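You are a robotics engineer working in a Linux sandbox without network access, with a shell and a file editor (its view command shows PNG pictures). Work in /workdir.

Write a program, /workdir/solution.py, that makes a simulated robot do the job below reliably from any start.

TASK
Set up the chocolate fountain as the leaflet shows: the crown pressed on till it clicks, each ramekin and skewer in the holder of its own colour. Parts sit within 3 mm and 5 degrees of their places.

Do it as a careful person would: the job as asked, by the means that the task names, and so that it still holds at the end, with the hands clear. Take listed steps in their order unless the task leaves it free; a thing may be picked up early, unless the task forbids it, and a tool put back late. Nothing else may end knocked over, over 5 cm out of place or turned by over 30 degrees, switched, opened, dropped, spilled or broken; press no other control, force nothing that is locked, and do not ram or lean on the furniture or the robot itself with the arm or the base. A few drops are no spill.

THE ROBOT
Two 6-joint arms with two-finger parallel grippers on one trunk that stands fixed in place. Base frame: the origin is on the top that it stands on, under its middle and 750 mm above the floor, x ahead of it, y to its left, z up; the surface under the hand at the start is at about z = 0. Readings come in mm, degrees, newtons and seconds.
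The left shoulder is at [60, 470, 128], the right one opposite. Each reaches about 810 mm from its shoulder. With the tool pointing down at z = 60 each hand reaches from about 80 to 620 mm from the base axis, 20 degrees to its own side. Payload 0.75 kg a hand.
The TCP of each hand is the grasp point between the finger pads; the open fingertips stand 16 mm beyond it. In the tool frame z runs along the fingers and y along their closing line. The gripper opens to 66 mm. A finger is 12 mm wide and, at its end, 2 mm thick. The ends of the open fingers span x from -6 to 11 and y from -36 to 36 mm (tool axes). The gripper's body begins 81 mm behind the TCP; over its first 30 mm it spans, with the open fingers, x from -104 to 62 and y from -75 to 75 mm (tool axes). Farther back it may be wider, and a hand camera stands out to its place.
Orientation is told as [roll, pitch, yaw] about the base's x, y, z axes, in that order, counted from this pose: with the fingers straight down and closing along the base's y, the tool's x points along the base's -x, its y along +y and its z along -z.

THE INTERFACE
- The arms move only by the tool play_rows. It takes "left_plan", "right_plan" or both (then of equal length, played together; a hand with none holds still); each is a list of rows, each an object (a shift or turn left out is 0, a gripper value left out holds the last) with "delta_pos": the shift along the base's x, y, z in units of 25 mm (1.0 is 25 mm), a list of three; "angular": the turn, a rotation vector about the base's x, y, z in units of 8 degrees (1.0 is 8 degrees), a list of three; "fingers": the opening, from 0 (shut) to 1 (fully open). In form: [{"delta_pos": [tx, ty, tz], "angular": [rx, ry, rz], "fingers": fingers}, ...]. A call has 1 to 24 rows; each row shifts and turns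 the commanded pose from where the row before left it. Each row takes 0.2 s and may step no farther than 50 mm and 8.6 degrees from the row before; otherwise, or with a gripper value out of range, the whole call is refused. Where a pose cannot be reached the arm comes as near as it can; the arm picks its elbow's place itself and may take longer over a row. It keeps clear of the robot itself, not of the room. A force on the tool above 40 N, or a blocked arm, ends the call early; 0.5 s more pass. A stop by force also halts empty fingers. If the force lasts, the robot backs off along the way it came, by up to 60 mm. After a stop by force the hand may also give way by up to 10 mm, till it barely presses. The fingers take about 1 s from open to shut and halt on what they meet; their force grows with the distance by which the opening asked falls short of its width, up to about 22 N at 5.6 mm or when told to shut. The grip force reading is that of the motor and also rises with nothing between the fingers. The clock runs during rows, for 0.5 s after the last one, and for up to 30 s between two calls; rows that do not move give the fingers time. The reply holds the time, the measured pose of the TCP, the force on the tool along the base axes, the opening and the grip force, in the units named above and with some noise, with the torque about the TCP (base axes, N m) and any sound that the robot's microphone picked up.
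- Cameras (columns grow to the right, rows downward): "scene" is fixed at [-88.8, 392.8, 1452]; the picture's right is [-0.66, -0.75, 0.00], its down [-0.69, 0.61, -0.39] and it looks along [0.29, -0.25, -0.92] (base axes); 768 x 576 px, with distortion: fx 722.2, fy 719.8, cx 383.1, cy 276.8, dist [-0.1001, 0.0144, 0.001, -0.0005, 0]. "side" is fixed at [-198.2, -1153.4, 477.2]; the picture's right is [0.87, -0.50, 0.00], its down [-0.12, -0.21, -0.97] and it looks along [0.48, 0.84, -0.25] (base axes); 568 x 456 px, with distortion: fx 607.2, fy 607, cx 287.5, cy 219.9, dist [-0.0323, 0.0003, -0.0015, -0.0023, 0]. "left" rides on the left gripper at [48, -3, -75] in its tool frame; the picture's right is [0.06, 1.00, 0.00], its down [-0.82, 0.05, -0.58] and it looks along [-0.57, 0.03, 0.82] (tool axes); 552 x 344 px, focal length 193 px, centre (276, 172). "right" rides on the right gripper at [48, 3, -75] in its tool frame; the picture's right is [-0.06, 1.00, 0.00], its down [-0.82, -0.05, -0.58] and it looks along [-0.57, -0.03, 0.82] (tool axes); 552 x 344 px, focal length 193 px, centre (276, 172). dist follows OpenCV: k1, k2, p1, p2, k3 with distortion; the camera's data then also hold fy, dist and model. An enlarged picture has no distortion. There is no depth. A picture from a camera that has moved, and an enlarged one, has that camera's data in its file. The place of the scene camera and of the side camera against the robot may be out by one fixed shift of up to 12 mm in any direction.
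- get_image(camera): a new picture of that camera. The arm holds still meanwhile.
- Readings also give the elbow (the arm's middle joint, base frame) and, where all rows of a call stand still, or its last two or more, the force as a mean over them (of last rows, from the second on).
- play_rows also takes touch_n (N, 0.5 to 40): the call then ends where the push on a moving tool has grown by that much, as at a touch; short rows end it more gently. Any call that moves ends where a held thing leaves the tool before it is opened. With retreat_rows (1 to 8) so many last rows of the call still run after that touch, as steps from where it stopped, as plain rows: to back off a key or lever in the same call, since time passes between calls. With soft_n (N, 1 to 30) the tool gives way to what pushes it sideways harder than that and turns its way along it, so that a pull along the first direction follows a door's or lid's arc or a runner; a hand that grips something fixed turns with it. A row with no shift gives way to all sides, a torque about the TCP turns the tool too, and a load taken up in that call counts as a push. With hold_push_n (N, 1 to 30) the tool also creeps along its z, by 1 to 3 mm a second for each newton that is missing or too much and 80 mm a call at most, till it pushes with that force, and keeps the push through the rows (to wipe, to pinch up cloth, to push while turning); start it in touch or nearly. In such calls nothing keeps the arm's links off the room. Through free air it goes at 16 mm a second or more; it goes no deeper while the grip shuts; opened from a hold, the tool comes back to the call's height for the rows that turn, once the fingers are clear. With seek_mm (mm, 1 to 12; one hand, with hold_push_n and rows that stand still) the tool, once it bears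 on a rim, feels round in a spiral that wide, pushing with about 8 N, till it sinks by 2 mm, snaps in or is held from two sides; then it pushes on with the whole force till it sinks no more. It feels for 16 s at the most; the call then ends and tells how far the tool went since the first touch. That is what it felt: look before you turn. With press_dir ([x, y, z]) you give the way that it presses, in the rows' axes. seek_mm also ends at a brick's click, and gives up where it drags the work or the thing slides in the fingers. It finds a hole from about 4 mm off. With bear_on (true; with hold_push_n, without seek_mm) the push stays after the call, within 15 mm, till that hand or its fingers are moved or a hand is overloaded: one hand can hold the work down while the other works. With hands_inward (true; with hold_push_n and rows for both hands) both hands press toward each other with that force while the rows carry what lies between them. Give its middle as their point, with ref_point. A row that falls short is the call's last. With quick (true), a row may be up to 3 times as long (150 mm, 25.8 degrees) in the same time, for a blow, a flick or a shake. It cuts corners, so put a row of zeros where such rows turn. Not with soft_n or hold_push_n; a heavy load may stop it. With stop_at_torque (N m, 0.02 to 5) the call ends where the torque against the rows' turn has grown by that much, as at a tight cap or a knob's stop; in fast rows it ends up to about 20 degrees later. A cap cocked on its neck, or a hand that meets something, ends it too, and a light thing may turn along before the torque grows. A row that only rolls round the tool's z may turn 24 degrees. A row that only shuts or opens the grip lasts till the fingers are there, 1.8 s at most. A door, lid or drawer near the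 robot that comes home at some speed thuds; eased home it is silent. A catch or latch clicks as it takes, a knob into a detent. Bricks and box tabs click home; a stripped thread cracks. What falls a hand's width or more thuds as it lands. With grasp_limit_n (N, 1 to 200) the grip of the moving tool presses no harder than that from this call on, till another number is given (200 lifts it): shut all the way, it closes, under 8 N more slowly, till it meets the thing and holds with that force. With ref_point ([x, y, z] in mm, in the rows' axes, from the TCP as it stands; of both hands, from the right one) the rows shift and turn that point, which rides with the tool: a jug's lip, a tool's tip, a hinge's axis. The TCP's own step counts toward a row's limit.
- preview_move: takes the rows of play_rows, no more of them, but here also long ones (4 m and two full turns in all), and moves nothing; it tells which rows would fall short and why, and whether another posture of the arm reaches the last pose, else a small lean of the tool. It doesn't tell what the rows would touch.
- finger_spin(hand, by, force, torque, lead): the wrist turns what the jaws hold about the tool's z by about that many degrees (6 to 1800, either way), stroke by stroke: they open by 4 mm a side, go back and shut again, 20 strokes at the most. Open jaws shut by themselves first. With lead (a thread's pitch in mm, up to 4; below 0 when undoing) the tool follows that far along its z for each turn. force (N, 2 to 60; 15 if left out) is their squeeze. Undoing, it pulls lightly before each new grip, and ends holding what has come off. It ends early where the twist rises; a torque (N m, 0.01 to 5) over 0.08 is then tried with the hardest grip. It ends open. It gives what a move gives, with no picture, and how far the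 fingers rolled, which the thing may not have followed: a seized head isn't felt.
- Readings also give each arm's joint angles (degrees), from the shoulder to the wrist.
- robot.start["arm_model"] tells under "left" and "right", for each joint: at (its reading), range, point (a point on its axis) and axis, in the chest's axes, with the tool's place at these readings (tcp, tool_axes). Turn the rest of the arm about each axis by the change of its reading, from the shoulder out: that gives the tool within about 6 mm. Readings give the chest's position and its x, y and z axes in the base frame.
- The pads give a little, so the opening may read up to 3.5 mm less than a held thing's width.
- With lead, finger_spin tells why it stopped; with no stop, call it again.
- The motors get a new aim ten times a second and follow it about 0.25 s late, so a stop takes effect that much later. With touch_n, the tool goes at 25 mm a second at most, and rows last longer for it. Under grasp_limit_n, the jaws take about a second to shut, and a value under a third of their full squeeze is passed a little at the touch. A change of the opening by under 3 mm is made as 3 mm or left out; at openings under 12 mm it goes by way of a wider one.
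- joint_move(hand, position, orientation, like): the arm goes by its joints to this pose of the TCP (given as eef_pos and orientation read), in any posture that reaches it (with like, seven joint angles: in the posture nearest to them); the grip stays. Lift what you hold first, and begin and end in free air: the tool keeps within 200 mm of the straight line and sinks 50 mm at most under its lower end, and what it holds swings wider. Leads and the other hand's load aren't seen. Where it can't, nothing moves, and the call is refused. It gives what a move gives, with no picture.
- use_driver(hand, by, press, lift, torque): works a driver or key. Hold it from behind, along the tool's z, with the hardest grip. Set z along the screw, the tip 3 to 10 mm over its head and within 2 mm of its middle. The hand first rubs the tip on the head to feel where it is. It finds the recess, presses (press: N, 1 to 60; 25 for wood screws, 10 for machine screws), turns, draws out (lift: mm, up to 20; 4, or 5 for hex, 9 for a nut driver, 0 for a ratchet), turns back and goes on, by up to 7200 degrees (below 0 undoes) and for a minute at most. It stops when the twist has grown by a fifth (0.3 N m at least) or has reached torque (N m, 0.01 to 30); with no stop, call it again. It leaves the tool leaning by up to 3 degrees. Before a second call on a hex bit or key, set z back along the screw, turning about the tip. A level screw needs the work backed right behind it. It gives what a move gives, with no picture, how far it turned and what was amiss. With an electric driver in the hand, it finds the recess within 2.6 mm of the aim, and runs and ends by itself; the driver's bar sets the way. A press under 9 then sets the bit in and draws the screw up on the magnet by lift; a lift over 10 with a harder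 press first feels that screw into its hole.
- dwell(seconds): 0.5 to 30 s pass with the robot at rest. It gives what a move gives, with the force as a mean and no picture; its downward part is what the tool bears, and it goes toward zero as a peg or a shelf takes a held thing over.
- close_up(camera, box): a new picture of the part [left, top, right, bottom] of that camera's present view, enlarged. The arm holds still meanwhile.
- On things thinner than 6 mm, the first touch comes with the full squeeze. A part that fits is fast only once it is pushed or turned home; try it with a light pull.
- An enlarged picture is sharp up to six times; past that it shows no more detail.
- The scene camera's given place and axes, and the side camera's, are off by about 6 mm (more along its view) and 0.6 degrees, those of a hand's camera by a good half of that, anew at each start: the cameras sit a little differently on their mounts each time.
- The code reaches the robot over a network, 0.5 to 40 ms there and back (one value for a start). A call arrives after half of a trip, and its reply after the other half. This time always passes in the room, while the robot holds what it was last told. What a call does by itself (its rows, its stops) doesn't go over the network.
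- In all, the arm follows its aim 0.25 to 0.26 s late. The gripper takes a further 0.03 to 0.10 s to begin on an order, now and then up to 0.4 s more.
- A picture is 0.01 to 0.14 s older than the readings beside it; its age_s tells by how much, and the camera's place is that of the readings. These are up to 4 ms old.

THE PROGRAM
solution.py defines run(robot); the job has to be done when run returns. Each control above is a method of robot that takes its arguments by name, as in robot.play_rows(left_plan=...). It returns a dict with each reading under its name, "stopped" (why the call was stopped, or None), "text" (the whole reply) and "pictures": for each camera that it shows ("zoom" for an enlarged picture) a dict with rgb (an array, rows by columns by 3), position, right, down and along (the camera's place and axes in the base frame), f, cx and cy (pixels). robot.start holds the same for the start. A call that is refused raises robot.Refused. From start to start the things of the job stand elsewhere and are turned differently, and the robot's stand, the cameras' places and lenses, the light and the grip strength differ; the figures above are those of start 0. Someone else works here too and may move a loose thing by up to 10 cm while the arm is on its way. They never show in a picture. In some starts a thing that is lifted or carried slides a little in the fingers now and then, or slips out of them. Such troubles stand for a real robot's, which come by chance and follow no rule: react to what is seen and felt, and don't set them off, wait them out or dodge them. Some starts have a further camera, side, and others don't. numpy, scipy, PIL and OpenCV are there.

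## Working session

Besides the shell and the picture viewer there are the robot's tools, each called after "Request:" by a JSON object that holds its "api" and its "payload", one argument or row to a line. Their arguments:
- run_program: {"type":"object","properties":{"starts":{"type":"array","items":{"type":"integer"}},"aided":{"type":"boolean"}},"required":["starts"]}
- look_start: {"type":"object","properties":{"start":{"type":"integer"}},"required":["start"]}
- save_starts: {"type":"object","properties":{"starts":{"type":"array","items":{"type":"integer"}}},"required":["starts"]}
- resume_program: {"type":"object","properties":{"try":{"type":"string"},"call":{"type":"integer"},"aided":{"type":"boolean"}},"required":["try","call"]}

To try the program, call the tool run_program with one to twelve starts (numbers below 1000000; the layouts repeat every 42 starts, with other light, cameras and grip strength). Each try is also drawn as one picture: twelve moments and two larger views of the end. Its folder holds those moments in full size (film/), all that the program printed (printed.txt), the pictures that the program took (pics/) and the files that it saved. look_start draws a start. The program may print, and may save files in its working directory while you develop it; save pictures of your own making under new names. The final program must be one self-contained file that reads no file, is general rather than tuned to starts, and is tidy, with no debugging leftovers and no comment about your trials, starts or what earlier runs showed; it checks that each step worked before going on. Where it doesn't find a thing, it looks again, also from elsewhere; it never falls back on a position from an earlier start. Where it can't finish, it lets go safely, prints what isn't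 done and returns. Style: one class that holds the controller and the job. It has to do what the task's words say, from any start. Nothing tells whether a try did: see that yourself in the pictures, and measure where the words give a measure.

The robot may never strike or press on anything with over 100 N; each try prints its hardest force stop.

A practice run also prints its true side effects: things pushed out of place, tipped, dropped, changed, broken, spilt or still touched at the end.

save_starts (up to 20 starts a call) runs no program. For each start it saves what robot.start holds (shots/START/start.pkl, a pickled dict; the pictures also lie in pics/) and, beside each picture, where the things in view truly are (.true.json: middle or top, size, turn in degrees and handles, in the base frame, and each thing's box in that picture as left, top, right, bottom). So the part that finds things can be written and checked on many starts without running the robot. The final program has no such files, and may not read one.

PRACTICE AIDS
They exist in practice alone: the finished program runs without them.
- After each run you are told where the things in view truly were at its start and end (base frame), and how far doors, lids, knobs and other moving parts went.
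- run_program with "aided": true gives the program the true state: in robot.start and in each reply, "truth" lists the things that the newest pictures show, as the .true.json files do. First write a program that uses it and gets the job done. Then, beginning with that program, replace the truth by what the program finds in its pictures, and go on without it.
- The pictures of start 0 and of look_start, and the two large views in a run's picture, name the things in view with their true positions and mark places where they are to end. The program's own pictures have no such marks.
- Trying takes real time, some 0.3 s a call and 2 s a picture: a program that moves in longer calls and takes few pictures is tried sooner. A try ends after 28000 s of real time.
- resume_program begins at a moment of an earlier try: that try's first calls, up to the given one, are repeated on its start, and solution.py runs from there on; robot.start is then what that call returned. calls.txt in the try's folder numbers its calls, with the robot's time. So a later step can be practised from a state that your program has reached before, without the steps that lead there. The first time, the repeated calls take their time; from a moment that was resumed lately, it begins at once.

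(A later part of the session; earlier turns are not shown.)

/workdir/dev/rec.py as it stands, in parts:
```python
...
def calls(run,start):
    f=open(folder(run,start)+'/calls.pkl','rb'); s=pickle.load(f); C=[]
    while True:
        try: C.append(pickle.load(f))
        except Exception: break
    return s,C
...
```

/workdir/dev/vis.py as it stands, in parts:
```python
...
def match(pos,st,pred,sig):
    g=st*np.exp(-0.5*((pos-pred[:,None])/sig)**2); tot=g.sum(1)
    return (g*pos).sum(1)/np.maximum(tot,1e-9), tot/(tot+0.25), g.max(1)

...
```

```bash
cd /workdir/dev; cat harness.py; cat src/b_vision.py | sed -n 1,352p
```

```text
"""Development wrapper: records calls, logs steps and draws every fit."""
import sys,os,time,pickle,traceback,copy
import numpy as np, cv2
cv2.setNumThreads(1)
import job as J, dbg
LOG=None; N=[0]; T0=time.time(); REC=[]
def log(*a): print('%4d'%N[0],*a,file=LOG,flush=True)
class Tap:
    def __init__(s,robot): s.robot=robot; s.start=robot.start; s.Refused=robot.Refused
    def __getattr__(s,name):
        def call(**kw):
            r=getattr(s.robot,name)(**kw); N[0]+=1
            keep={k:v for k,v in r.items() if k!='pictures'}
            if r.get('pictures'): keep['pictures']={k:{**p,'rgb':cv2.imencode('.jpg',p['rgb'],[1,97,cv2.IMWRITE_JPEG_SAMPLING_FACTOR,cv2.IMWRITE_JPEG_SAMPLING_FACTOR_444])[1]} for k,p in r['pictures'].items()}
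            pickle.dump((name,kw,keep),s.f); s.f.flush()
            if r.get('stopped'): log('STOP',r['stopped'])
            for k in r:
                if 'out of reach' in k: log('STOP short',r[k])
            for line in r.get('text','').splitlines():
                if 'sound' in line.lower() or 'heard' in line.lower() or 'note' in line.lower(): log('HEARD',line[:200])
            return r
        return call
def tilt(F): return np.degrees(np.arccos(np.clip(F[2,2],-1,1)))
def fmt(F): return 'None' if F is None else '%s t%.1f'%(F[:3,3].round(1),tilt(F))
FITS=[]
def shot(view,bodies,others,label):
    im=dbg.overlay(view,bodies,others,size=400); cv2.putText(im,'%d %s'%(N[0],label),(4,16),0,.5,(0,255,255),1,cv2.LINE_AA)
    cv2.imwrite('fits/%04d_%d.jpg'%(N[0],len([f for f in FITS if f==N[0]])),im[...,::-1]); FITS.append(N[0])
def wrap(name,after=None,before=None):
    old=getattr(J.FountainJob,name)
    def new(s,*a,**k):
        b=before(s,*a,**k) if before else None
        r=old(s,*a,**k)
        if after: after(s,r,b,*a,**k)
        return r
    setattr(J.FountainJob,name,new)
LAST={}
oldloc=J.locate
def locate(view,bodies,centre,doubt,others=(),**k):
    f=oldloc(view,bodies,centre,doubt,others,**k); LAST.update(view=view,bodies=bodies,fit=f,others=others)
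    who=sys._getframe(1).f_code.co_name
    if who not in('fit_part','fit_rack','find_base','<listcomp>'):
        log('   locate',who,bodies[0][0][0].name,'score %.2f n %d'%(f.score,len(f.edges.points)),f.motion[:3].round(1),np.degrees(f.motion[3:6]).round(2),'sd',np.sqrt(np.diag(f.doubt))[:3] if f.score else '')
        shot(view,[(s,f.move@F) for s,F in bodies],others,'%s %.2f'%(who,f.score))
    return f
J.locate=locate
def a_fit(s,r,b,view,part,frame,shift,tl):
    who=sys._getframe(2).f_code.co_name; name=part.kind
    if who in('<listcomp>','search','<genexpr>','fit_lying','fit_upright','rate_rack'): return
    if who=='review' and r.score>.55: return
    if who=='look_closer': who=sys._getframe(3).f_code.co_name
    log('   fit',who,view.camera,name,'%.2f n%d'%(r.score,len(r.edges.points)),fmt(r.frame),'moved',(J.middle(name,r.frame)-J.middle(name,frame)).round(1),'%.1fdeg'%np.degrees(J.angle_between(r.frame[:3,2],frame[:3,2])))
    shot(view,[(J.SHAPES[name],r.frame)],s.others([part]),'%s %.2f'%(name,r.score))
wrap('fit_part',a_fit)
def state(s): return {k:v for k,v in s.__dict__.items() if k not in('robot','troubles')}
def dump(s,tag): pickle.dump(state(s),open('state_%s.pkl'%tag,'wb'))
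def a_cal(s,r,b):
    for a in s.arms.values(): log('CAL',a.side,np.degrees(a.offsets),a.home-J.SHOULDERS[a.side],a.mount[:3,3]-a.told_mount[:3,3],'%.4f'%a.lens)
    log('CAL base',fmt(s.base.frame),'%.0fs'%(time.time()-T0))
wrap('calibrate',a_cal)
def a_survey(s,r,b):
    log('SURVEY rack',fmt(s.rack),'%.0fs'%(time.time()-T0))
    for p in s.parts: log('  ',p.kind,None if p.frame is None else (J.middle(p.kind,p.frame).round(0),round(float(tilt(p.frame)))),p.colour if p.kind in('ramekin','skewer') else '',p.holder)
wrap('survey',a_survey)
def b_inst(s,part): log('INSTALL',part.kind,fmt(part.frame),'%.0fs'%(time.time()-T0)); dump(s,'%04d'%N[0])
wrap('install',None,b_inst)
oldcs=J.FountainJob.check_seated
def cs(s,part):
    off=J.inverse(s.seat(part))@part.frame if part.frame is not None else None; r=oldcs(s,part)
    if off is None or J.norm(off[:3,3])<40: log('DONE' if r else 'NOT SEATED',part.kind,fmt(off))
    return r
J.FountainJob.check_seated=cs
def pl(r): return (r.arm.side,r.lean,round(float(r.cost),1)) if r.cost<np.inf else None
def a_plan(s,r,b,part,*a,**k):
    if sys._getframe(2).f_code.co_name not in('plan_relay','plan_passing'): log('  plan',pl(r),'%.1fs'%(time.time()-b))
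wrap('plan',a_plan,lambda s,*a,**k: time.time())
wrap('plan_relay',lambda s,r,b,*a: log('  RELAY',pl(r),fmt(getattr(r,'spot',None)),'%.1fs'%(time.time()-b)),lambda s,*a,**k: time.time())
def a_settle(s,r,b,arm,goal,point,*a): log('  settle',N[0]-b,(J.apply(s.tool(arm),point)-J.apply(goal,point)).round(1))
wrap('settle',a_settle,lambda s,*a:N[0])
wrap('set_fingers',lambda s,r,b,arm,o: log('  grip',o,'->',r) if o==0 else 0)
def a_press(s,r,b,arm,height,aside=0,stir=0): log('  stir' if stir else '  push','to %.0f h %.1f'%(height,r),'off',(J.apply(s.tool(arm),arm.hold[:3,3])-s.seat(arm.part)[:3,3])[:2].round(1),'F',s.reading[arm.side+'_ft_force'])
wrap('press',a_press)
def attempt(s,step,*a):
    try: step(*a)
    except s.troubles as t:
        s.last_trouble=str(t); log('TROUBLE',repr(t),'<',' '.join(f.name for f in traceback.extract_tb(t.__traceback__) if f.name not in('new','attempt')))
        if not isinstance(t,RuntimeError): log(traceback.format_exc())
        dump(s,'%04dt'%N[0]); return False
    return True
J.FountainJob.attempt=attempt
wrap('lose',None,lambda s,p: log('LOST',p.kind,fmt(p.frame))) if 0 else None
oldlose=J.FountainJob.lose
J.FountainJob.lose=staticmethod(lambda p: (log('LOST',p.kind,fmt(p.frame)),oldlose(p))[1])
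wrap('find_again',lambda s,r,b,p: log('FOUND',p.kind,fmt(p.frame),p.holder))
wrap('travel',lambda s,r,b,arm,goal: log('  travel',arm.side,np.degrees(goal).round(),'err',(s.tool(arm)[:3,3]-J.chain(arm.shoulder,goal)[0][:3,3]).round(1)))
wrap('swing',lambda s,r,b,arm,goal: log('  swing',arm.side,np.degrees(goal).round(),np.degrees(s.joints(arm)).round()))
oldend=J.shaft_end
def shaft_end(view,frame,ex):
    r=oldend(view,frame,ex); e=r[0]; log('  tip' if ex==0 else '  mouth','%.1f %.2f'%(e-ex,r[1])); F=J.inverse(view.frame)@frame
    z=np.arange(90,-42,-.33); side=np.cross(F[:3,2],F[:3,3]); side/=J.norm(side)
    im=cv2.remap(view.rgb,J.pixels(view,J.apply(F,z[:,None]*J.UP)[:,None]+np.arange(-9,9.1,.3)[:,None]*side).astype(np.float32),None,cv2.INTER_LINEAR)[...,::-1].copy()
    if e is not None: k=int((93-e)/.33); im[k,:18]=im[k,-18:]=(0,255,0)
    cv2.putText(im,'%d'%N[0],(2,12),0,.4,(255,255,255)); cv2.putText(im,'%.0f'%e if e is not None else '-',(2,30),0,.4,(255,255,255)); cv2.imwrite('fits/tip%04d.png'%N[0],im)
    return r
J.shaft_end=shaft_end
wrap('is_genuine',lambda s,r,b,p,f: 0 if r or f.score<.5 else log('  not genuine',p.kind,'%.2f'%f.score,fmt(f.frame),'new %.2f'%s.newness(p,f.frame) if p.backdrop else ''))
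def a_note(s,r,b,p,f):
    if p.kind!='skewer' or s.holder_colours and p.last_seen is not None:
        log('  note',p.kind,'%.2f ev %.2f'%(f.score,f.evidence),fmt(p.frame),'slid',(p.frame[2,3]-f.frame[2,3]).round(),'new %.2f'%s.newness(p,f.frame) if p.backdrop else '')
        if tilt(f.frame)>5 or p.last_seen is not None: shot(f.view,[(J.SHAPES[p.kind],f.frame)],s.others([p]),'note %s %.2f'%(p.kind,f.score))
wrap('note',a_note)
wrap('oddities',lambda s,r,b,t: log('  odd',[o[:2].astype(int).tolist() for o in r]))
oldnov=J.FountainJob.novelties
def novelties(s,p):
    r=list(oldnov(s,p)); log('  new',[o.astype(int).tolist() for o in r]); dump(s,'%04dn'%N[0])
    cv2.imwrite('fits/%04d_9.jpg'%N[0],np.clip(s.last_glance.rgb[...,::-1]*.7+J.changes(p.backdrop.view,s.last_glance)[...,None]*(0,200,0),0,255).astype(np.uint8))
    return r
J.FountainJob.novelties=novelties
wrap('rate_rack',lambda s,r,b,v,f: log('  rack %.2f'%r[0],fmt(r[1])))
wrap('plan_passing',lambda s,r,b,*a: log('  PASS',pl(r)))
def inject(rates,seed):
    """Practice only: lets each part go once, somewhere along its carry, to exercise the recovery."""
    rng=np.random.default_rng(seed); old=J.FountainJob.travel
    def travel(s,arm,goal):
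        p=arm.part
        if p and not hasattr(p,'tested'):
            p.tested=True
            if rng.random()<rates.get(p.kind,rates.get('*',0)):
                arm.shoulder=arm.home; path=s.route(arm,s.joints(arm),goal); path=path[:max(1,int(np.ceil(len(path)*rng.random()**.7)))]
                if (np.sign(path[:,4])==np.sign(s.joints(arm)[4])).all():
                    s.follow(arm,path); log('DROP',p.kind,fmt(s.tool(arm)@arm.hold))
                    s.set_fingers(arm,min(66,arm.opening+8)); s.robot.dwell(seconds=1)
                    raise RuntimeError('let go for the test')
        return old(s,arm,goal)
    J.FountainJob.travel=travel
def run(robot,body=None):
    global LOG
    if os.path.exists('/workdir/dev/drops.txt'):
        start=int(''.join(c for c in os.getcwd().split('start')[-1] if c.isdigit()) or 0); rates=eval(open('/workdir/dev/drops.txt').read()).get(start)
        if rates: inject(rates,start)
    LOG=open('log.txt','w'); os.makedirs('fits',exist_ok=True); tap=Tap(robot); tap.__dict__['f']=open('calls.pkl','wb'); pickle.dump(robot.start,tap.f)
    try:
        (body or J.run)(tap)
    except Exception: log(traceback.format_exc()); print(traceback.format_exc()[-400:])
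    import resource; log('END %.0fs cpu %.0fs mem %dMB'%(time.time()-T0,time.process_time(),resource.getrusage(resource.RUSAGE_SELF).ru_maxrss/1024))
# ---------------------------------------------------------------- fitting shapes to pictures

def solid_edges(item, eye, gap):
    """Points on a solid's creases and outline as seen from eye, their directions and weights."""
    eye, profile = eye - item.at, item.profile
    away, bearing = max(norm(eye[:2]), 1e-6), math.atan2(eye[1], eye[0])
    found = [(np.zeros((0, 3)), np.zeros((0, 3)), 0)]
    for i, (r, z, crease, wall) in enumerate(profile):
        rounded = 0 < i < len(profile) - 1 and wall and profile[i - 1, 3]
        if r and (crease or rounded):
            points = circle(r, z, int(np.clip(2 * np.pi * r / gap, 10, 150)), 0.37 * i)
            if not crease:
                outward = points[:, :2] @ eye[:2] / r - r
                before, after = (dz * outward - dr * (eye[2] - z)
                                 for dr, dz in np.diff(profile[i - 1:i + 2, :2], axis=0))
                points = points[before * after < 0]
            found.append((points, points[:, [1, 0, 2]] * (-1, 1, 0), crease or wall))
        if wall:
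            dr, dz = profile[i + 1, :2] - (r, z)
            cosine = (r - dr / dz * (z - eye[2])) / away
            count = max(1, round(math.hypot(dr, dz) / gap))
            along = (np.arange(count)[:, None] + 0.5) / count
            for side in (-1, 1) if abs(cosine) < 1 else ():
                degrees = (bearing + side * math.acos(cosine)) / DEG
                direction = polar(dr, degrees, dz)
                found.append((polar(r, degrees, z) + along * direction, np.tile(direction, (count, 1)), wall))
    if item.name == "auger":
        angle = np.arange(0, (FLIGHT.high - FLIGHT.low) / FLIGHT.pitch * 2 * np.pi, gap / FLIGHT.radius)
        x, y, rise = FLIGHT.radius * np.cos(angle), FLIGHT.radius * np.sin(angle), FLIGHT.pitch / (2 * np.pi)
        for drop, weight in ((0, 1), (FLIGHT.thickness, 0.5)):
            found.append((np.c_[x, y, FLIGHT.low + rise * angle - drop], np.c_[-y, x, 0 * x + rise], weight))
    points, directions, weights = zip(*found)
    return (np.concatenate(points) + item.at, np.concatenate(directions),
            np.repeat(weights, [len(p) for p in points]))


def hidden(bodies, eye, points):
    """Which of the points the bodies, each a shape and its pose, hide from eye."""
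    out = np.zeros(len(points), bool)
    length = norm(eye - points)
    rays = (eye - points) / length[:, None]
    for shape, frame in bodies:
        for item in shape:
            offset = points - apply(frame, item.at + item.middle)
            nearest = np.clip(-(offset * rays).sum(1), 0, length)
            near = np.flatnonzero(~out & (norm(offset + nearest[:, None] * rays) < item.radius))
            if not len(near):
                continue
            start, ray = offset[near] @ frame[:3, :3] + item.middle, rays[near] @ frame[:3, :3]
            r, z = item.profile[:-1, :2].T
            dr, dz = np.diff(item.profile[:, :2], axis=0).T
            dz = np.where(abs(dz) < 1e-2, 1e-2, dz)
            u, v = r + dr / dz * (start[:, 2:] - z), dr / dz * ray[:, 2:]
            a = (ray[:, :2] ** 2).sum(1)[:, None] - v * v + 1e-12
            b = (start[:, :2] * ray[:, :2]).sum(1)[:, None] - u * v
            square = b * b - a * ((start[:, :2] ** 2).sum(1)[:, None] - u * u)
            for sign in (-1, 1):
                reach = (sign * np.sqrt(abs(square)) - b) / a
                share = (start[:, 2:] + reach * ray[:, 2:] - z) / dz
                out[near] |= ((square > 1e-6) & (reach > 1) & (reach < length[near, None])
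                              & (share >= 0) & (share <= 1)).any(1)
    return out


def camera_pose(picture):
    left, _, right = np.linalg.svd(np.stack([picture[k] for k in ("right", "down", "along")], 1))
    return pose(left @ right, picture["position"])


def make_view(picture, frame, lens=1.0):
    """A picture without distortion, with its camera's pose and its edges' strength and direction."""
    image = picture["rgb"].astype(np.float32)
    level = cv2.GaussianBlur(image.mean(2), (0, 0), 6) + 25
    mean = image.mean(2, keepdims=True)
    vivid = cv2.GaussianBlur(2 * image - mean, (0, 0), 1.2)
    gx, gy = cv2.Sobel(vivid, cv2.CV_32F, 1, 0) / 8, cv2.Sobel(vivid, cv2.CV_32F, 0, 1) / 8
    xx, xy, yy = (cv2.GaussianBlur(np.einsum("ijk,ijk->ij", a, b) / 3, (0, 0), 0.8)
                  for a, b in ((gx, gx), (gx, gy), (gy, gy)))
    strength, angle = np.sqrt(np.hypot(xx - yy, 2 * xy)) / level, np.arctan2(2 * xy, xx - yy) / 2
    y, x = np.indices(strength.shape, np.float32)
    crest = np.all([strength >= cv2.remap(strength, x + side * np.cos(angle), y + side * np.sin(angle),
                                          cv2.INTER_LINEAR) for side in (-1, 1)], 0)
    noise = max(4 * float(np.median(strength)), 0.008)
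    return Record(frame=frame, focal=picture["f"] * lens, size=np.array(image.shape[1::-1]), rgb=picture["rgb"],
                  centre=np.array([picture["cx"], picture["cy"]]) - 0.5, level=level, noise=noise,
                  smooth=cv2.GaussianBlur(2 * image - mean, (0, 0), 0.8), angle=angle, maps={},
                  ridge=crest * strength ** 2 / (strength ** 2 + noise ** 2), mask=np.zeros(level.shape, np.uint8))


def pixels(view, points):
    """Where points given in the camera's frame show."""
    return points[..., :2] * (view.focal / np.maximum(points[..., 2:], 1)) + view.centre.astype(points.dtype)


def in_picture(view, points):
    """Which of the points, given in the camera's frame, fall on an unmasked part of the picture."""
    where = pixels(view, points)
    x, y = np.clip(where, 0, view.size - 1).astype(int).T
    return (where > 3).all(1) & (where < view.size - 4).all(1) & (view.mask[y, x] == 0)


def edge_maps(view, spread):
    """For twelve directions: whether such an edge lies within spread pixels, less the clutter."""
    if spread not in view.maps:
        kernel = cv2.getStructuringElement(cv2.MORPH_ELLIPSE, (2 * spread + 1,) * 2)
        maps = np.zeros((12,) + view.ridge.shape, np.int8)
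        rows, columns = np.nonzero(view.ridge * (view.mask == 0))
        for k in range(12):
            off = abs((view.angle[rows, columns] - k * np.pi / 12 + np.pi / 2) % np.pi - np.pi / 2)
            edges = np.zeros(view.ridge.shape, np.uint8)
            edges[rows, columns] = 100 * view.ridge[rows, columns] * np.clip(1.6 - off / 0.2, 0, 1)
            near = cv2.GaussianBlur(cv2.dilate(edges, kernel), (0, 0), 0.7 * spread)
            maps[k] = near - np.float32(0.6) * cv2.blur(near, (25 + 3 * spread,) * 2)
        view.maps[spread] = maps
    return view.maps[spread]


def visible_edges(view, bodies, others=(), gap=7, most=600, cropped=True):
    """Points of the bodies' visible edges about gap pixels apart, in the camera's frame."""
    eye, found = view.frame[:3, 3], []
    for shape, frame in bodies:
        local = apply(inverse(frame), eye)
        for item in shape:
            points, directions, weights = solid_edges(
                item, local, gap * norm(local - item.at - item.middle) / view.focal)
            found.append((apply(frame, points), directions @ frame[:3, :3].T, weights))
    world, directions, weights = (np.concatenate(x) for x in zip(*found))
    points = (world - eye) @ view.frame[:3, :3]
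    keep = np.flatnonzero(points[:, 2] > 15)
    if cropped:
        keep = keep[in_picture(view, points[keep])]
    keep = keep[~hidden(list(bodies) + list(others), eye, world[keep])]
    if len(keep) > most:
        keep = keep[np.linspace(0, len(keep) - 1, most).astype(int)]
    normals = np.cross(points[keep], directions[keep] @ view.frame[:3, :3])
    return Record(points=points[keep], normals=normals / (norm(normals[:, :2])[:, None] + 1e-9),
                  weights=weights[keep], world=world[keep])


def sensitivity(view, edges, centre):
    """Pixels by which each edge moves across itself per shift, turn about centre and focal change."""
    across = edges.normals * (view.focal / edges.points[:, 2:])
    world = across @ view.frame[:3, :3].T
    return np.c_[world, np.cross(edges.world - centre, world), (across * edges.points)[:, :2].sum(1)]


def edge_support(view, edges, points, spread):
    """How well each set of moved edge points lies on edges of the picture."""
    direction = np.rint(np.arctan2(edges.normals[:, 1], edges.normals[:, 0]) * 12 / np.pi).astype(np.int32) % 12
    where = (pixels(view, points) + 0.5).astype(np.int32)
    x, y = where[..., 0], where[..., 1]
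    width, height = (int(n) for n in view.size)
    found = edge_maps(view, spread).take((direction * height + y) * width + x, mode="clip")
    found *= (x >= 0) & (x < width) & (y >= 0) & (y < height)
    return found @ (edges.weights / edges.weights.sum() / 100).astype(np.float32)


def peaks(places, scores, count, apart):
    """Indices of the best scores whose places lie apart."""
    scores, chosen = scores.copy(), []
    while len(chosen) < count and scores.max(initial=-np.inf) > -np.inf:
        chosen.append(scores.argmax())
        scores[norm(places - places[chosen[-1]]) < apart] = -np.inf
    return chosen


def coarse_motions(view, edges, centre, doubt):
    """The few motions within the doubt that best lay the edges on those of the picture."""
    rng = np.random.default_rng(0)
    root = np.linalg.cholesky(doubt)
    moves = sensitivity(view, edges, centre)[:, :6] @ root
    power, axes = np.linalg.eigh(moves.T @ moves / len(moves))
    width, root = np.sqrt(np.maximum(power, 1e-9)), root @ axes
    spreads = [s for s in (12, 6, 3, 2) if s <= max(3, width.max() / 1.5)]
    to_camera, arms = inverse(view.frame), (edges.world - centre).astype(np.float32)

    def rate(guesses, spread):
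        motions = guesses @ root.T
        rotations = np.swapaxes(to_camera[:3, :3] @ from_vector(motions[:, 3:]), 1, 2).astype(np.float32)
        points = arms @ rotations + apply(to_camera, centre + motions[:, :3]).astype(np.float32)[:, None]
        return edge_support(view, edges, points, spread) - 0.004 * (guesses ** 2).sum(1)

    count = int(np.clip(30 * np.prod(np.maximum(2 * width / spreads[0], 1)), 500, 8000))
    guesses = rng.normal(size=(count, 6)) * np.where(width > spreads[0], 1.1, 0.5)
    guesses[0] = 0
    guesses = guesses[peaks(guesses * width, rate(guesses, spreads[0]), 20, spreads[0])]
    for spread in spreads:
        for shrink in (1, 0.7, 0.5):
            steps = rng.normal(size=(len(guesses), 36, 6)) * np.minimum(spread * shrink / width, 0.5)
            steps[:, 0] = 0
            scores = rate((guesses[:, None] + steps).reshape(-1, 6), spread).reshape(len(guesses), -1)
            guesses = guesses + steps[np.arange(len(guesses)), scores.argmax(1)]
        guesses = guesses[peaks(guesses * width, scores.max(1), max(4, len(guesses) // 2), spread / 2)]
    return guesses[:3] @ root.T


def crossings(view, edges, reach):
    """Offsets and strengths of the five strongest picture edges across each edge point."""
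    where, across = pixels(view, edges.points), edges.normals[:, :2]
    offsets = np.arange(-reach - 1, reach + 1.01, 0.5)
    colours = 0
    for aside in (-2, 0, 2):
        line = (where + aside * across[:, ::-1] * (-1, 1))[:, None] + offsets[:, None] * across[:, None]
        colours = colours + cv2.remap(view.smooth, line.astype(np.float32), None, cv2.INTER_LINEAR,
                                      borderMode=cv2.BORDER_REPLICATE) / 3
    slope = np.sqrt(((colours[:, 2:] - colours[:, :-2]) ** 2).mean(2))
    slope /= view.level[where[:, 1].astype(int), where[:, 0].astype(int), None]
    before, here, after = slope[:, :-2], slope[:, 1:-1], slope[:, 2:]
    crest = (here > before) & (here >= after)
    offsets = offsets[2:-2] + 0.25 * crest * (before - after) / np.minimum(before - 2 * here + after, -1e-9)
    strengths = crest * here ** 2 / (here ** 2 + view.noise ** 2)
    best = np.argsort(-strengths, 1)[:, :5]
    return np.take_along_axis(offsets, best, 1), np.take_along_axis(strengths, best, 1)


def evidence(edges, hits):
    """The share of edges found, with those across the main direction counting as much as those along it.

    Straight grain or the board's edge can pass for a part seen from its side, but not by this measure.
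    """
    normals, weights = edges.normals[:, :2], edges.weights
    across = abs(normals @ np.linalg.eigh(normals.T @ normals)[1][:, -1]) < 0.8
    return float(np.mean([hits[some] @ weights[some] / (weights[some].sum() + 0.5) for some in (across, ~across)]))


def refine(view, bodies, others, centre, prior, motion):
    """Robust least squares on the edges' offsets, from a motion that is nearly right."""
    motion = np.r_[motion, 0.0]
    for widths in ((3, 2), (1.2, 0.8)):
        move = twist(motion, centre)
        edges = visible_edges(view, [(shape, move @ frame) for shape, frame in bodies], others)
        if len(edges.points) < 12:
            return Record(move=np.eye(4), motion=motion, score=0.0, merit=0.0, evidence=0.0, edges=edges)
        moves = sensitivity(view, edges, centre + motion[:3])
        offsets, strengths = crossings(view, edges, int(2.5 * widths[0] + 2))
        offsets, step = offsets - moves[:, 6:] * motion[6], np.zeros(7)
        for width in np.repeat(widths, 4):
            likely = strengths * np.exp(-0.5 * ((offsets - (moves @ step)[:, None]) / width) ** 2)
            total = likely.sum(1) + 1e-9
            weights = 0.3 * edges.weights * total / (total + 0.25) / width ** 2
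            knowledge = moves.T @ (moves * weights[:, None]) + prior
            step = np.linalg.solve(knowledge, moves.T @ (weights * (likely * offsets).sum(1) / total) - prior @ motion)
        motion = np.r_[motion[:3] + step[:3], to_vector(from_vector(step[3:6]) @ from_vector(motion[3:6])),
                       motion[6] + step[6]]
    hits = (strengths * np.exp(-0.5 * (offsets - (moves @ step)[:, None]) ** 2)).max(1)
    score = float(hits @ edges.weights / edges.weights.sum())
    return Record(move=twist(motion, centre), motion=motion, doubt=inverse(knowledge), edges=edges, score=score,
                  merit=score - 0.003 * motion @ prior @ motion, evidence=min(score, evidence(edges, hits) + 0.05))


def locate(view, bodies, centre, doubt, others=(), lens_doubt=1e-5):
    """The rigid move that lays the bodies on the picture; score is the share of edges found."""
    prior = np.diag(np.r_[np.zeros(6), lens_doubt ** -2])
    prior[:6, :6] = inverse(doubt)
    edges = visible_edges(view, bodies, others, gap=9, most=200)
    starts = coarse_motions(view, edges, centre, doubt) if len(edges.points) >= 10 else [np.zeros(6)]
    return max((refine(view, bodies, others, centre, prior, start) for start in starts), key=lambda fit: fit.merit)


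def doubt_of(frame, shift, tilt, spin=0.1):
    """Covariance of a pose: shift in mm along the base's axes, tilt and spin of its axis in degrees."""
    doubt = np.diag(np.r_[np.ones(3) * shift, np.zeros(3)] ** 2)
    doubt[3:, 3:] = frame[:3, :3] @ np.diag(np.radians([tilt, tilt, spin]) ** 2) @ frame[:3, :3].T
    return doubt


def scan(view, shape, frames, half, step, count=3):
    """Slides the shape in each of the poses over a square; gives the best scores and poses for each."""
    ticks = np.arange(-half, half + step / 2, step)
    grid = np.array([(x, y, 0) for x in ticks for y in ticks], float)
    slides, found = (grid @ view.frame[:3, :3]).astype(np.float32), []
    for frame in frames:
        edges = visible_edges(view, [(shape, frame)], gap=6, most=80 if len(shape) == 1 else 200, cropped=False)
        if len(edges.points) >= 12:
            spread = max(2, round(0.55 * step * view.focal / edges.points[:, 2].mean()))
            scores = edge_support(view, edges, edges.points.astype(np.float32) + slides[:, None], spread)
            found += [(scores[k], shifted(frame, grid[k])) for k in peaks(grid, scores, count, 30)]
    return found


def odd_spots(plans):
    """Oddness and place of spots with rare colours; each plan is a view, a grid 2 mm fine and its free points."""
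    counts, sorted_plans, found = np.zeros((48, 48, 48)), [], []
    for view, grid, free in plans:
        where = pixels(view, apply(inverse(view.frame), grid)).astype(np.float32)
        covered = cv2.remap(view.mask, where, None, cv2.INTER_NEAREST, borderValue=1) | ~free
        logs = np.log(cv2.remap(cv2.GaussianBlur(view.rgb, (0, 0), 1.5), where, None, cv2.INTER_LINEAR) + 12.0)
        cells = np.clip(logs @ [[20, 0, 1.3], [-20, 14, 1.3], [0, -14, 1.3]] + (24, 24, 0), 0, 47).astype(int)
        free = cv2.dilate(covered, np.ones((5, 5))) == 0
        np.add.at(counts, tuple(cells[free].T), 1)
        sorted_plans.append((grid, free, cells))
    shares = gaussian_filter(counts, 0.8) / max(counts.sum(), 1)
    for grid, free, cells in sorted_plans:
        oddness = cv2.GaussianBlur(free / (1 + (shares[tuple(np.moveaxis(cells, -1, 0))] / 0.0008) ** 2), (0, 0), 6)
        summits = (oddness == cv2.dilate(oddness, np.ones((15, 15)))) & (oddness > 0.1)
        found += [(oddness[i, j], grid[i, j]) for i, j in np.argwhere(summits[12:-12, 12:-12]) + 12]
    places, strengths = (np.array([spot[k] for spot in found]) for k in (1, 0))
    return [found[k] for k in peaks(places, strengths, 14, 30)]


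def changes(before, after):
    """For each pixel of two views from one place, how surely a thing has come or gone; shadows count little."""
    first, second = (np.log(cv2.GaussianBlur(view.rgb.astype(np.float32), (0, 0), 1) + 20) for view in (before, after))
    step = second - first - np.median(second - first, (0, 1))
    grey = step.mean(2)
    strength = 2 * norm(step - grey[..., None]) + abs(grey - cv2.GaussianBlur(grey, (0, 0), 3)) + 0.2 * abs(grey)
    return np.clip(strength / max(4 * np.median(strength), 0.1) - 0.7, 0, 1) * ((before.mask | after.mask) == 0)


def changed_share(before, after, points):
    """The share of those points that both views show that lie on changes; 1 if they show hardly any."""
    local = apply(inverse(after.frame), points)
    x, y = pixels(after, local[in_picture(before, local) & in_picture(after, local)]).astype(int).T
    return cv2.dilate(changes(before, after), np.ones((7, 7)))[y, x].mean() if len(x) > 0.3 * len(points) else 1


def cover(view, points):
    """Masks the convex hull of points given in the camera's frame."""
    corners = np.clip(pixels(view, points), -5000, 5000).astype(np.int32)
    cv2.fillConvexPoly(view.mask, cv2.convexHull(corners), 1)


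def shaft_end(view, frame, expected):
    """At what height, near the expected one, the shaft of a skewer at frame is seen to end, and how plainly."""
    local, heights = inverse(view.frame) @ frame, expected + np.arange(30, -40, -0.5)
    side = np.cross(local[:3, 2], local[:3, 3])
    across = np.arange(-3.5, 3.6, 0.5)[:, None] * side / norm(side)
    where = pixels(view, apply(local, heights[:, None] * UP)[:, None] + across).astype(np.float32)
    strip = cv2.blur(cv2.remap(view.smooth, where, None, cv2.INTER_LINEAR, borderMode=cv2.BORDER_REPLICATE), (1, 5))
    # The shaft shows where the strip's middle has a colour that is no blend of those on its two sides.
    inner, sides = strip[:, 3:-3], np.stack([strip[:, :2], strip[:, -2:]]).mean(2, keepdims=True)
    unlike = norm(inner - np.clip(inner, sides.min(0), sides.max(0)))
    contrast = np.sort(unlike, 1)[:, -3:].mean(1) / (abs(strip).mean((1, 2)) + 25)
    drops = np.correlate(contrast ** 2 / (contrast ** 2 + 0.04), np.r_[np.full(16, 1 / 16), np.full(12, -1 / 12)])
    return heights[drops.argmax() + 16] + 3, drops.max()


def colour_at(view, points, bodies):
    """Median chromaticity of those points that are in sight."""
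    local = apply(inverse(view.frame), points)
    clear = in_picture(view, local) & ~hidden(bodies, view.frame[:3, 3], points)
    x, y = np.rint(pixels(view, local[clear])).astype(int).T
    rgb = view.rgb[y, x] + 1.0
    return np.median(rgb / rgb.sum(1, keepdims=True), 0) if len(rgb) else np.full(3, 1 / 3)


def likeness(colours, wanted):
    """How well two sets of colours pair off, from 0 to 1, whatever their cast and strength."""
    colours, wanted = colours - colours.mean(0), wanted - wanted.mean(0)
    products, sizes = colours @ wanted.T, (norm(colours.ravel()), norm(wanted.ravel()))
    return products[linear_sum_assignment(-products)].sum() / (sizes[1] * max(sizes[0], 0.7 * sizes[1]))
```

```bash
cd /workdir/dev; cat s.sh; sed -i 's/printf %03d \$1/printf %03d $((10#$1))/' s.sh; ./s.sh 28 | grep -v ' stir \|LOST' | cut -c1-200 | head -80; cat m.py; cat rec.py
```

```text
#!/bin/bash
# summary of runs: s.sh RUN [START...]
r=$1; shift
if [ $# = 0 ]; then ds=$(ls -d /workdir/runs/$(printf %03d $r)_*); else ds=$(for s in "$@"; do echo /workdir/runs/$(printf %03d $r)_start$s; done); fi
for d in $ds; do echo "== $(basename $d): $(tail -1 $d/printed.txt | cut -c1-150)"; grep -a 'DROP\|TROUBLE\|STOP\|NOT SEATED\|LOST\|FOUND\|RELAY\|END\|Traceback\|stir' $d/log.txt | cut -c1-${W:-170} | awk '{k=$2$3$4$5$6$7; if(k!=p||$2=="stir")print; p=k}' | head -${H:-25}; done
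== 028_start70: The fountain is set up.
 133 TROUBLE RuntimeError('the ramekin is not where it was') < install fetch close_in aim_at
 143 FOUND ramekin [ 356.  -303.7   12.6] t0.4 1
 635 END 1055s cpu 60s mem 596MB
== 028_start81: The fountain is set up.
 103 TROUBLE RuntimeError('no room for the fingers at the ramekin') < install fetch close_in aim_at
 174 STOP stopped in row 6 (left hand): the held thing left the tool; the commanded pose is now the measured one
 174 TROUBLE RuntimeError('the arm was stopped: stopped in row 6 (left hand): the held thing left the tool; the commanded pose is now the measured one') < install place a
 185 FOUND basin [395.1 262.5  18.9] t8.9 None
 254 TROUBLE RuntimeError('the tower has slipped') < install fetch lift look_in_hand check_grip
 493 TROUBLE RuntimeError('the skewer has missed its holder') < install place check_entered
 700 END 1172s cpu 69s mem 665MB
== 028_start84: The fountain is set up.
 618 END 1100s cpu 55s mem 599MB
== 028_start85: The fountain is set up.
 604 TROUBLE RuntimeError('the skewer has missed its holder') < install place check_entered
 630 END 1043s cpu 55s mem 599MB
== 028_start86: The fountain is set up.
 239 TROUBLE RuntimeError('the large tier is not where it was') < install fetch close_in aim_at
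 249 FOUND large tier [304.4 414.9  12.7] t0.2 None
 419 TROUBLE RuntimeError('the skewer has missed its holder') < install place check_entered
 638 END 1097s cpu 60s mem 600MB
== 028_start87: The fountain is set up.
 382 TROUBLE RuntimeError('the skewer has missed its holder') < install place check_entered
 687 END 1096s cpu 56s mem 598MB
"""python m.py RUN START cols name name ... : montage of fit overlays"""
import sys,glob,cv2; from mont import montage
d='/workdir/runs/%03d_start%s'%(int(sys.argv[1]),sys.argv[2]); ims=[]
for n in sys.argv[4:]:
    a,_,b=n.partition('_'); ims+=[cv2.imread(f)[...,::-1] for f in sorted(glob.glob('%s/fits/%04d_%s.jpg'%(d,int(a),b or '*')))]
cols=int(sys.argv[3]); montage(ims,cols,'/workdir/dev/m.png',scale=min(1,1500/400/cols))
import pickle, numpy as np, cv2, glob
import job as J
def folder(run,start): return '/workdir/runs/%03d_start%d'%(run,start)
def calls(run,start):
    f=open(folder(run,start)+'/calls.pkl','rb'); s=pickle.load(f); C=[]
    while True:
        try: C.append(pickle.load(f))
        except Exception: break
    return s,C
def picture(C,n):
    p=dict(next(iter(C[n-1][2]['pictures'].values()))); p['rgb']=cv2.imdecode(p['rgb'],1); return p
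class Fake:
    class Refused(Exception): pass
def state(run,start,tag):
    s=J.FountainJob.__new__(J.FountainJob); s.__dict__.update(pickle.load(open(folder(run,start)+'/state_%s.pkl'%tag,'rb'))); s.robot=Fake(); s.troubles=(RuntimeError,); s.__dict__.setdefault("least_gap",2.5); s.__dict__.setdefault("first_plans",[])
    return s
```

View /workdir/dev/m.png

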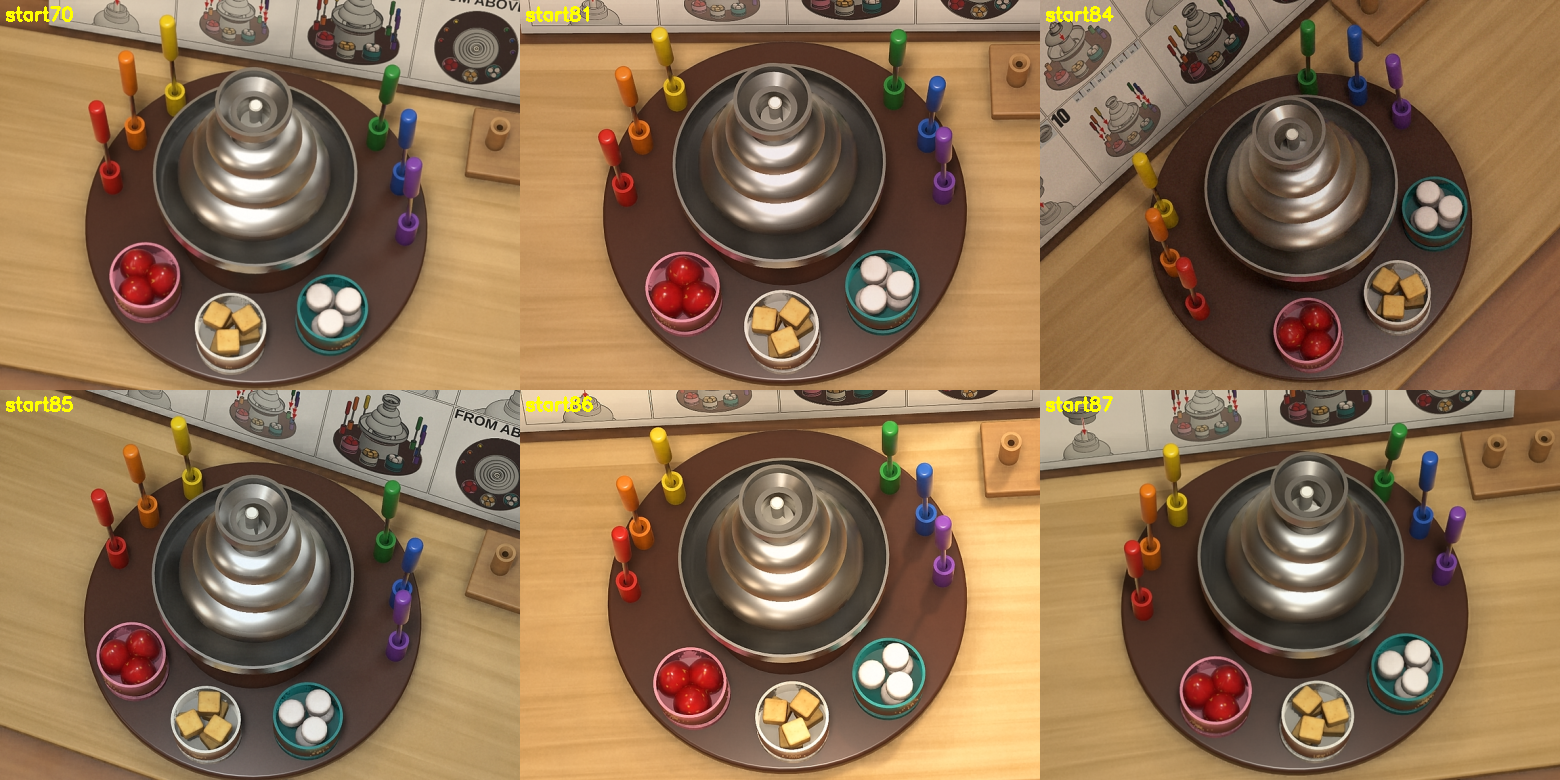

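```bash
cd /workdir/dev; cat > mouths.py <<'E'
import sys,re,glob,cv2,numpy as np,rec
import job as J
ims=[]
for d in sorted(glob.glob('/workdir/runs/%03d_*'%int(sys.argv[1]))):
    s=int(d.split('start')[-1]); _,C=rec.calls(int(sys.argv[1]),s)
    for l in open(d+'/log.txt'):
        m=re.match(r'\s*(\d+)\s+mouth (\S+) (\S+)',l)
        if m:
            n=int(m[1]); st=cv2.imread(d+'/fits/tip%04d.png'%n)
            st=cv2.resize(st,None,fx=1.2,fy=1.2)
            al=float(m[3])>.5 and abs(float(m[2]))>10
            cv2.putText(st,'%d'%s,(2,55),0,.45,(255,255,255)); cv2.putText(st,m[2],(2,75),0,.45,(0,0,255) if al else (255,255,255)); cv2.putText(st,m[3],(2,95),0,.45,(0,0,255) if al else (255,255,255))
            ims.append(st)
k=(len(ims)+1)//2
ims+= [ims[0]*0]*(2*k-len(ims))
cv2.imwrite('m.png',np.vstack([np.hstack(ims[:k]),np.hstack(ims[k:])]))
E
PYTHONPATH=. python mouths.py 28
```

```text
Traceback (most recent call last):
  File "/workdir/dev/mouths.py", line 1, in <module>
    import sys,re,glob,cv2,numpy as np,rec
ModuleNotFoundError: No module named 'cv2'
```

View /workdir/dev/m.png

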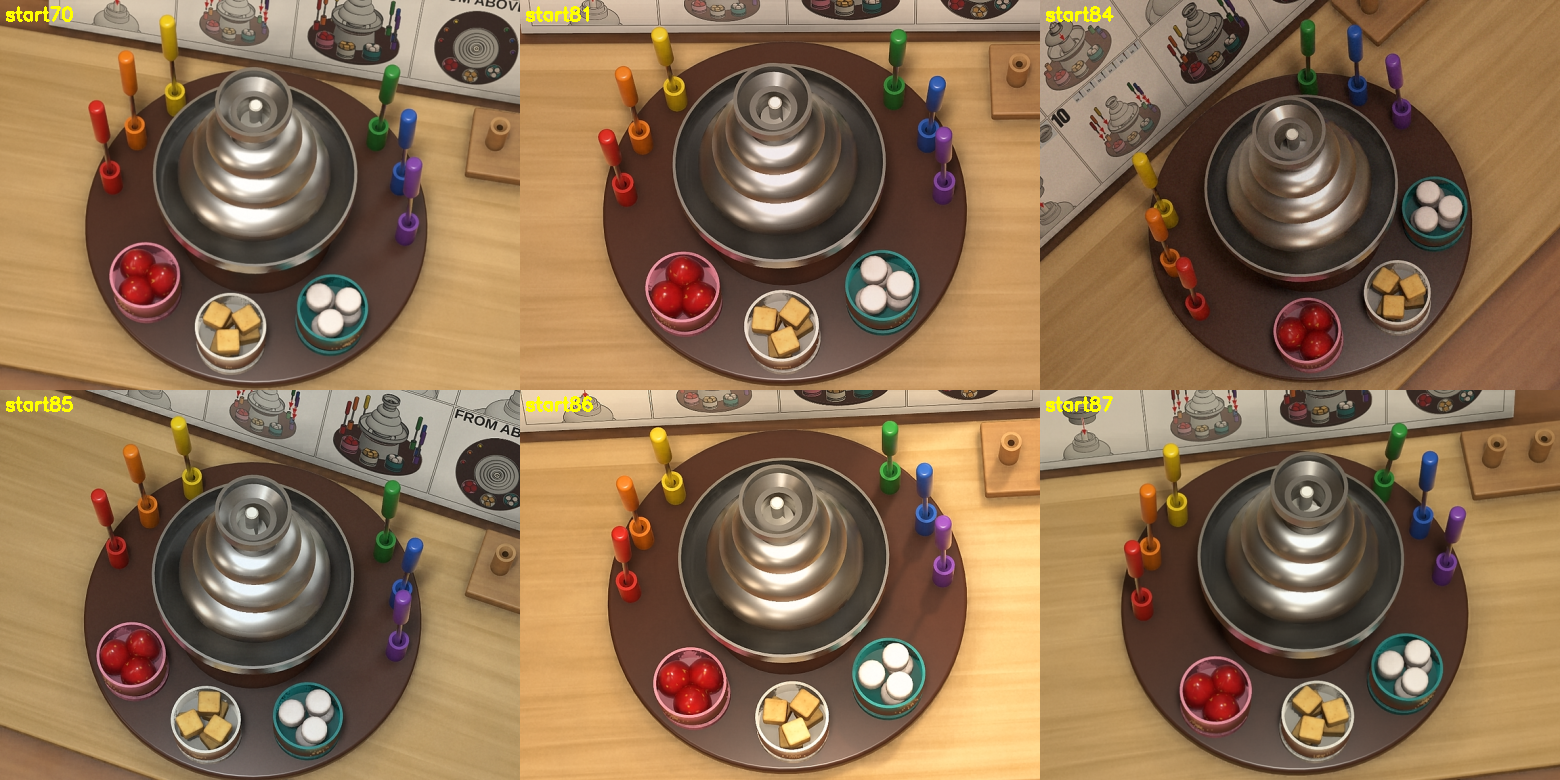

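```bash
cd /workdir/dev; python mouths.py 28
```

```text
(no output)
```

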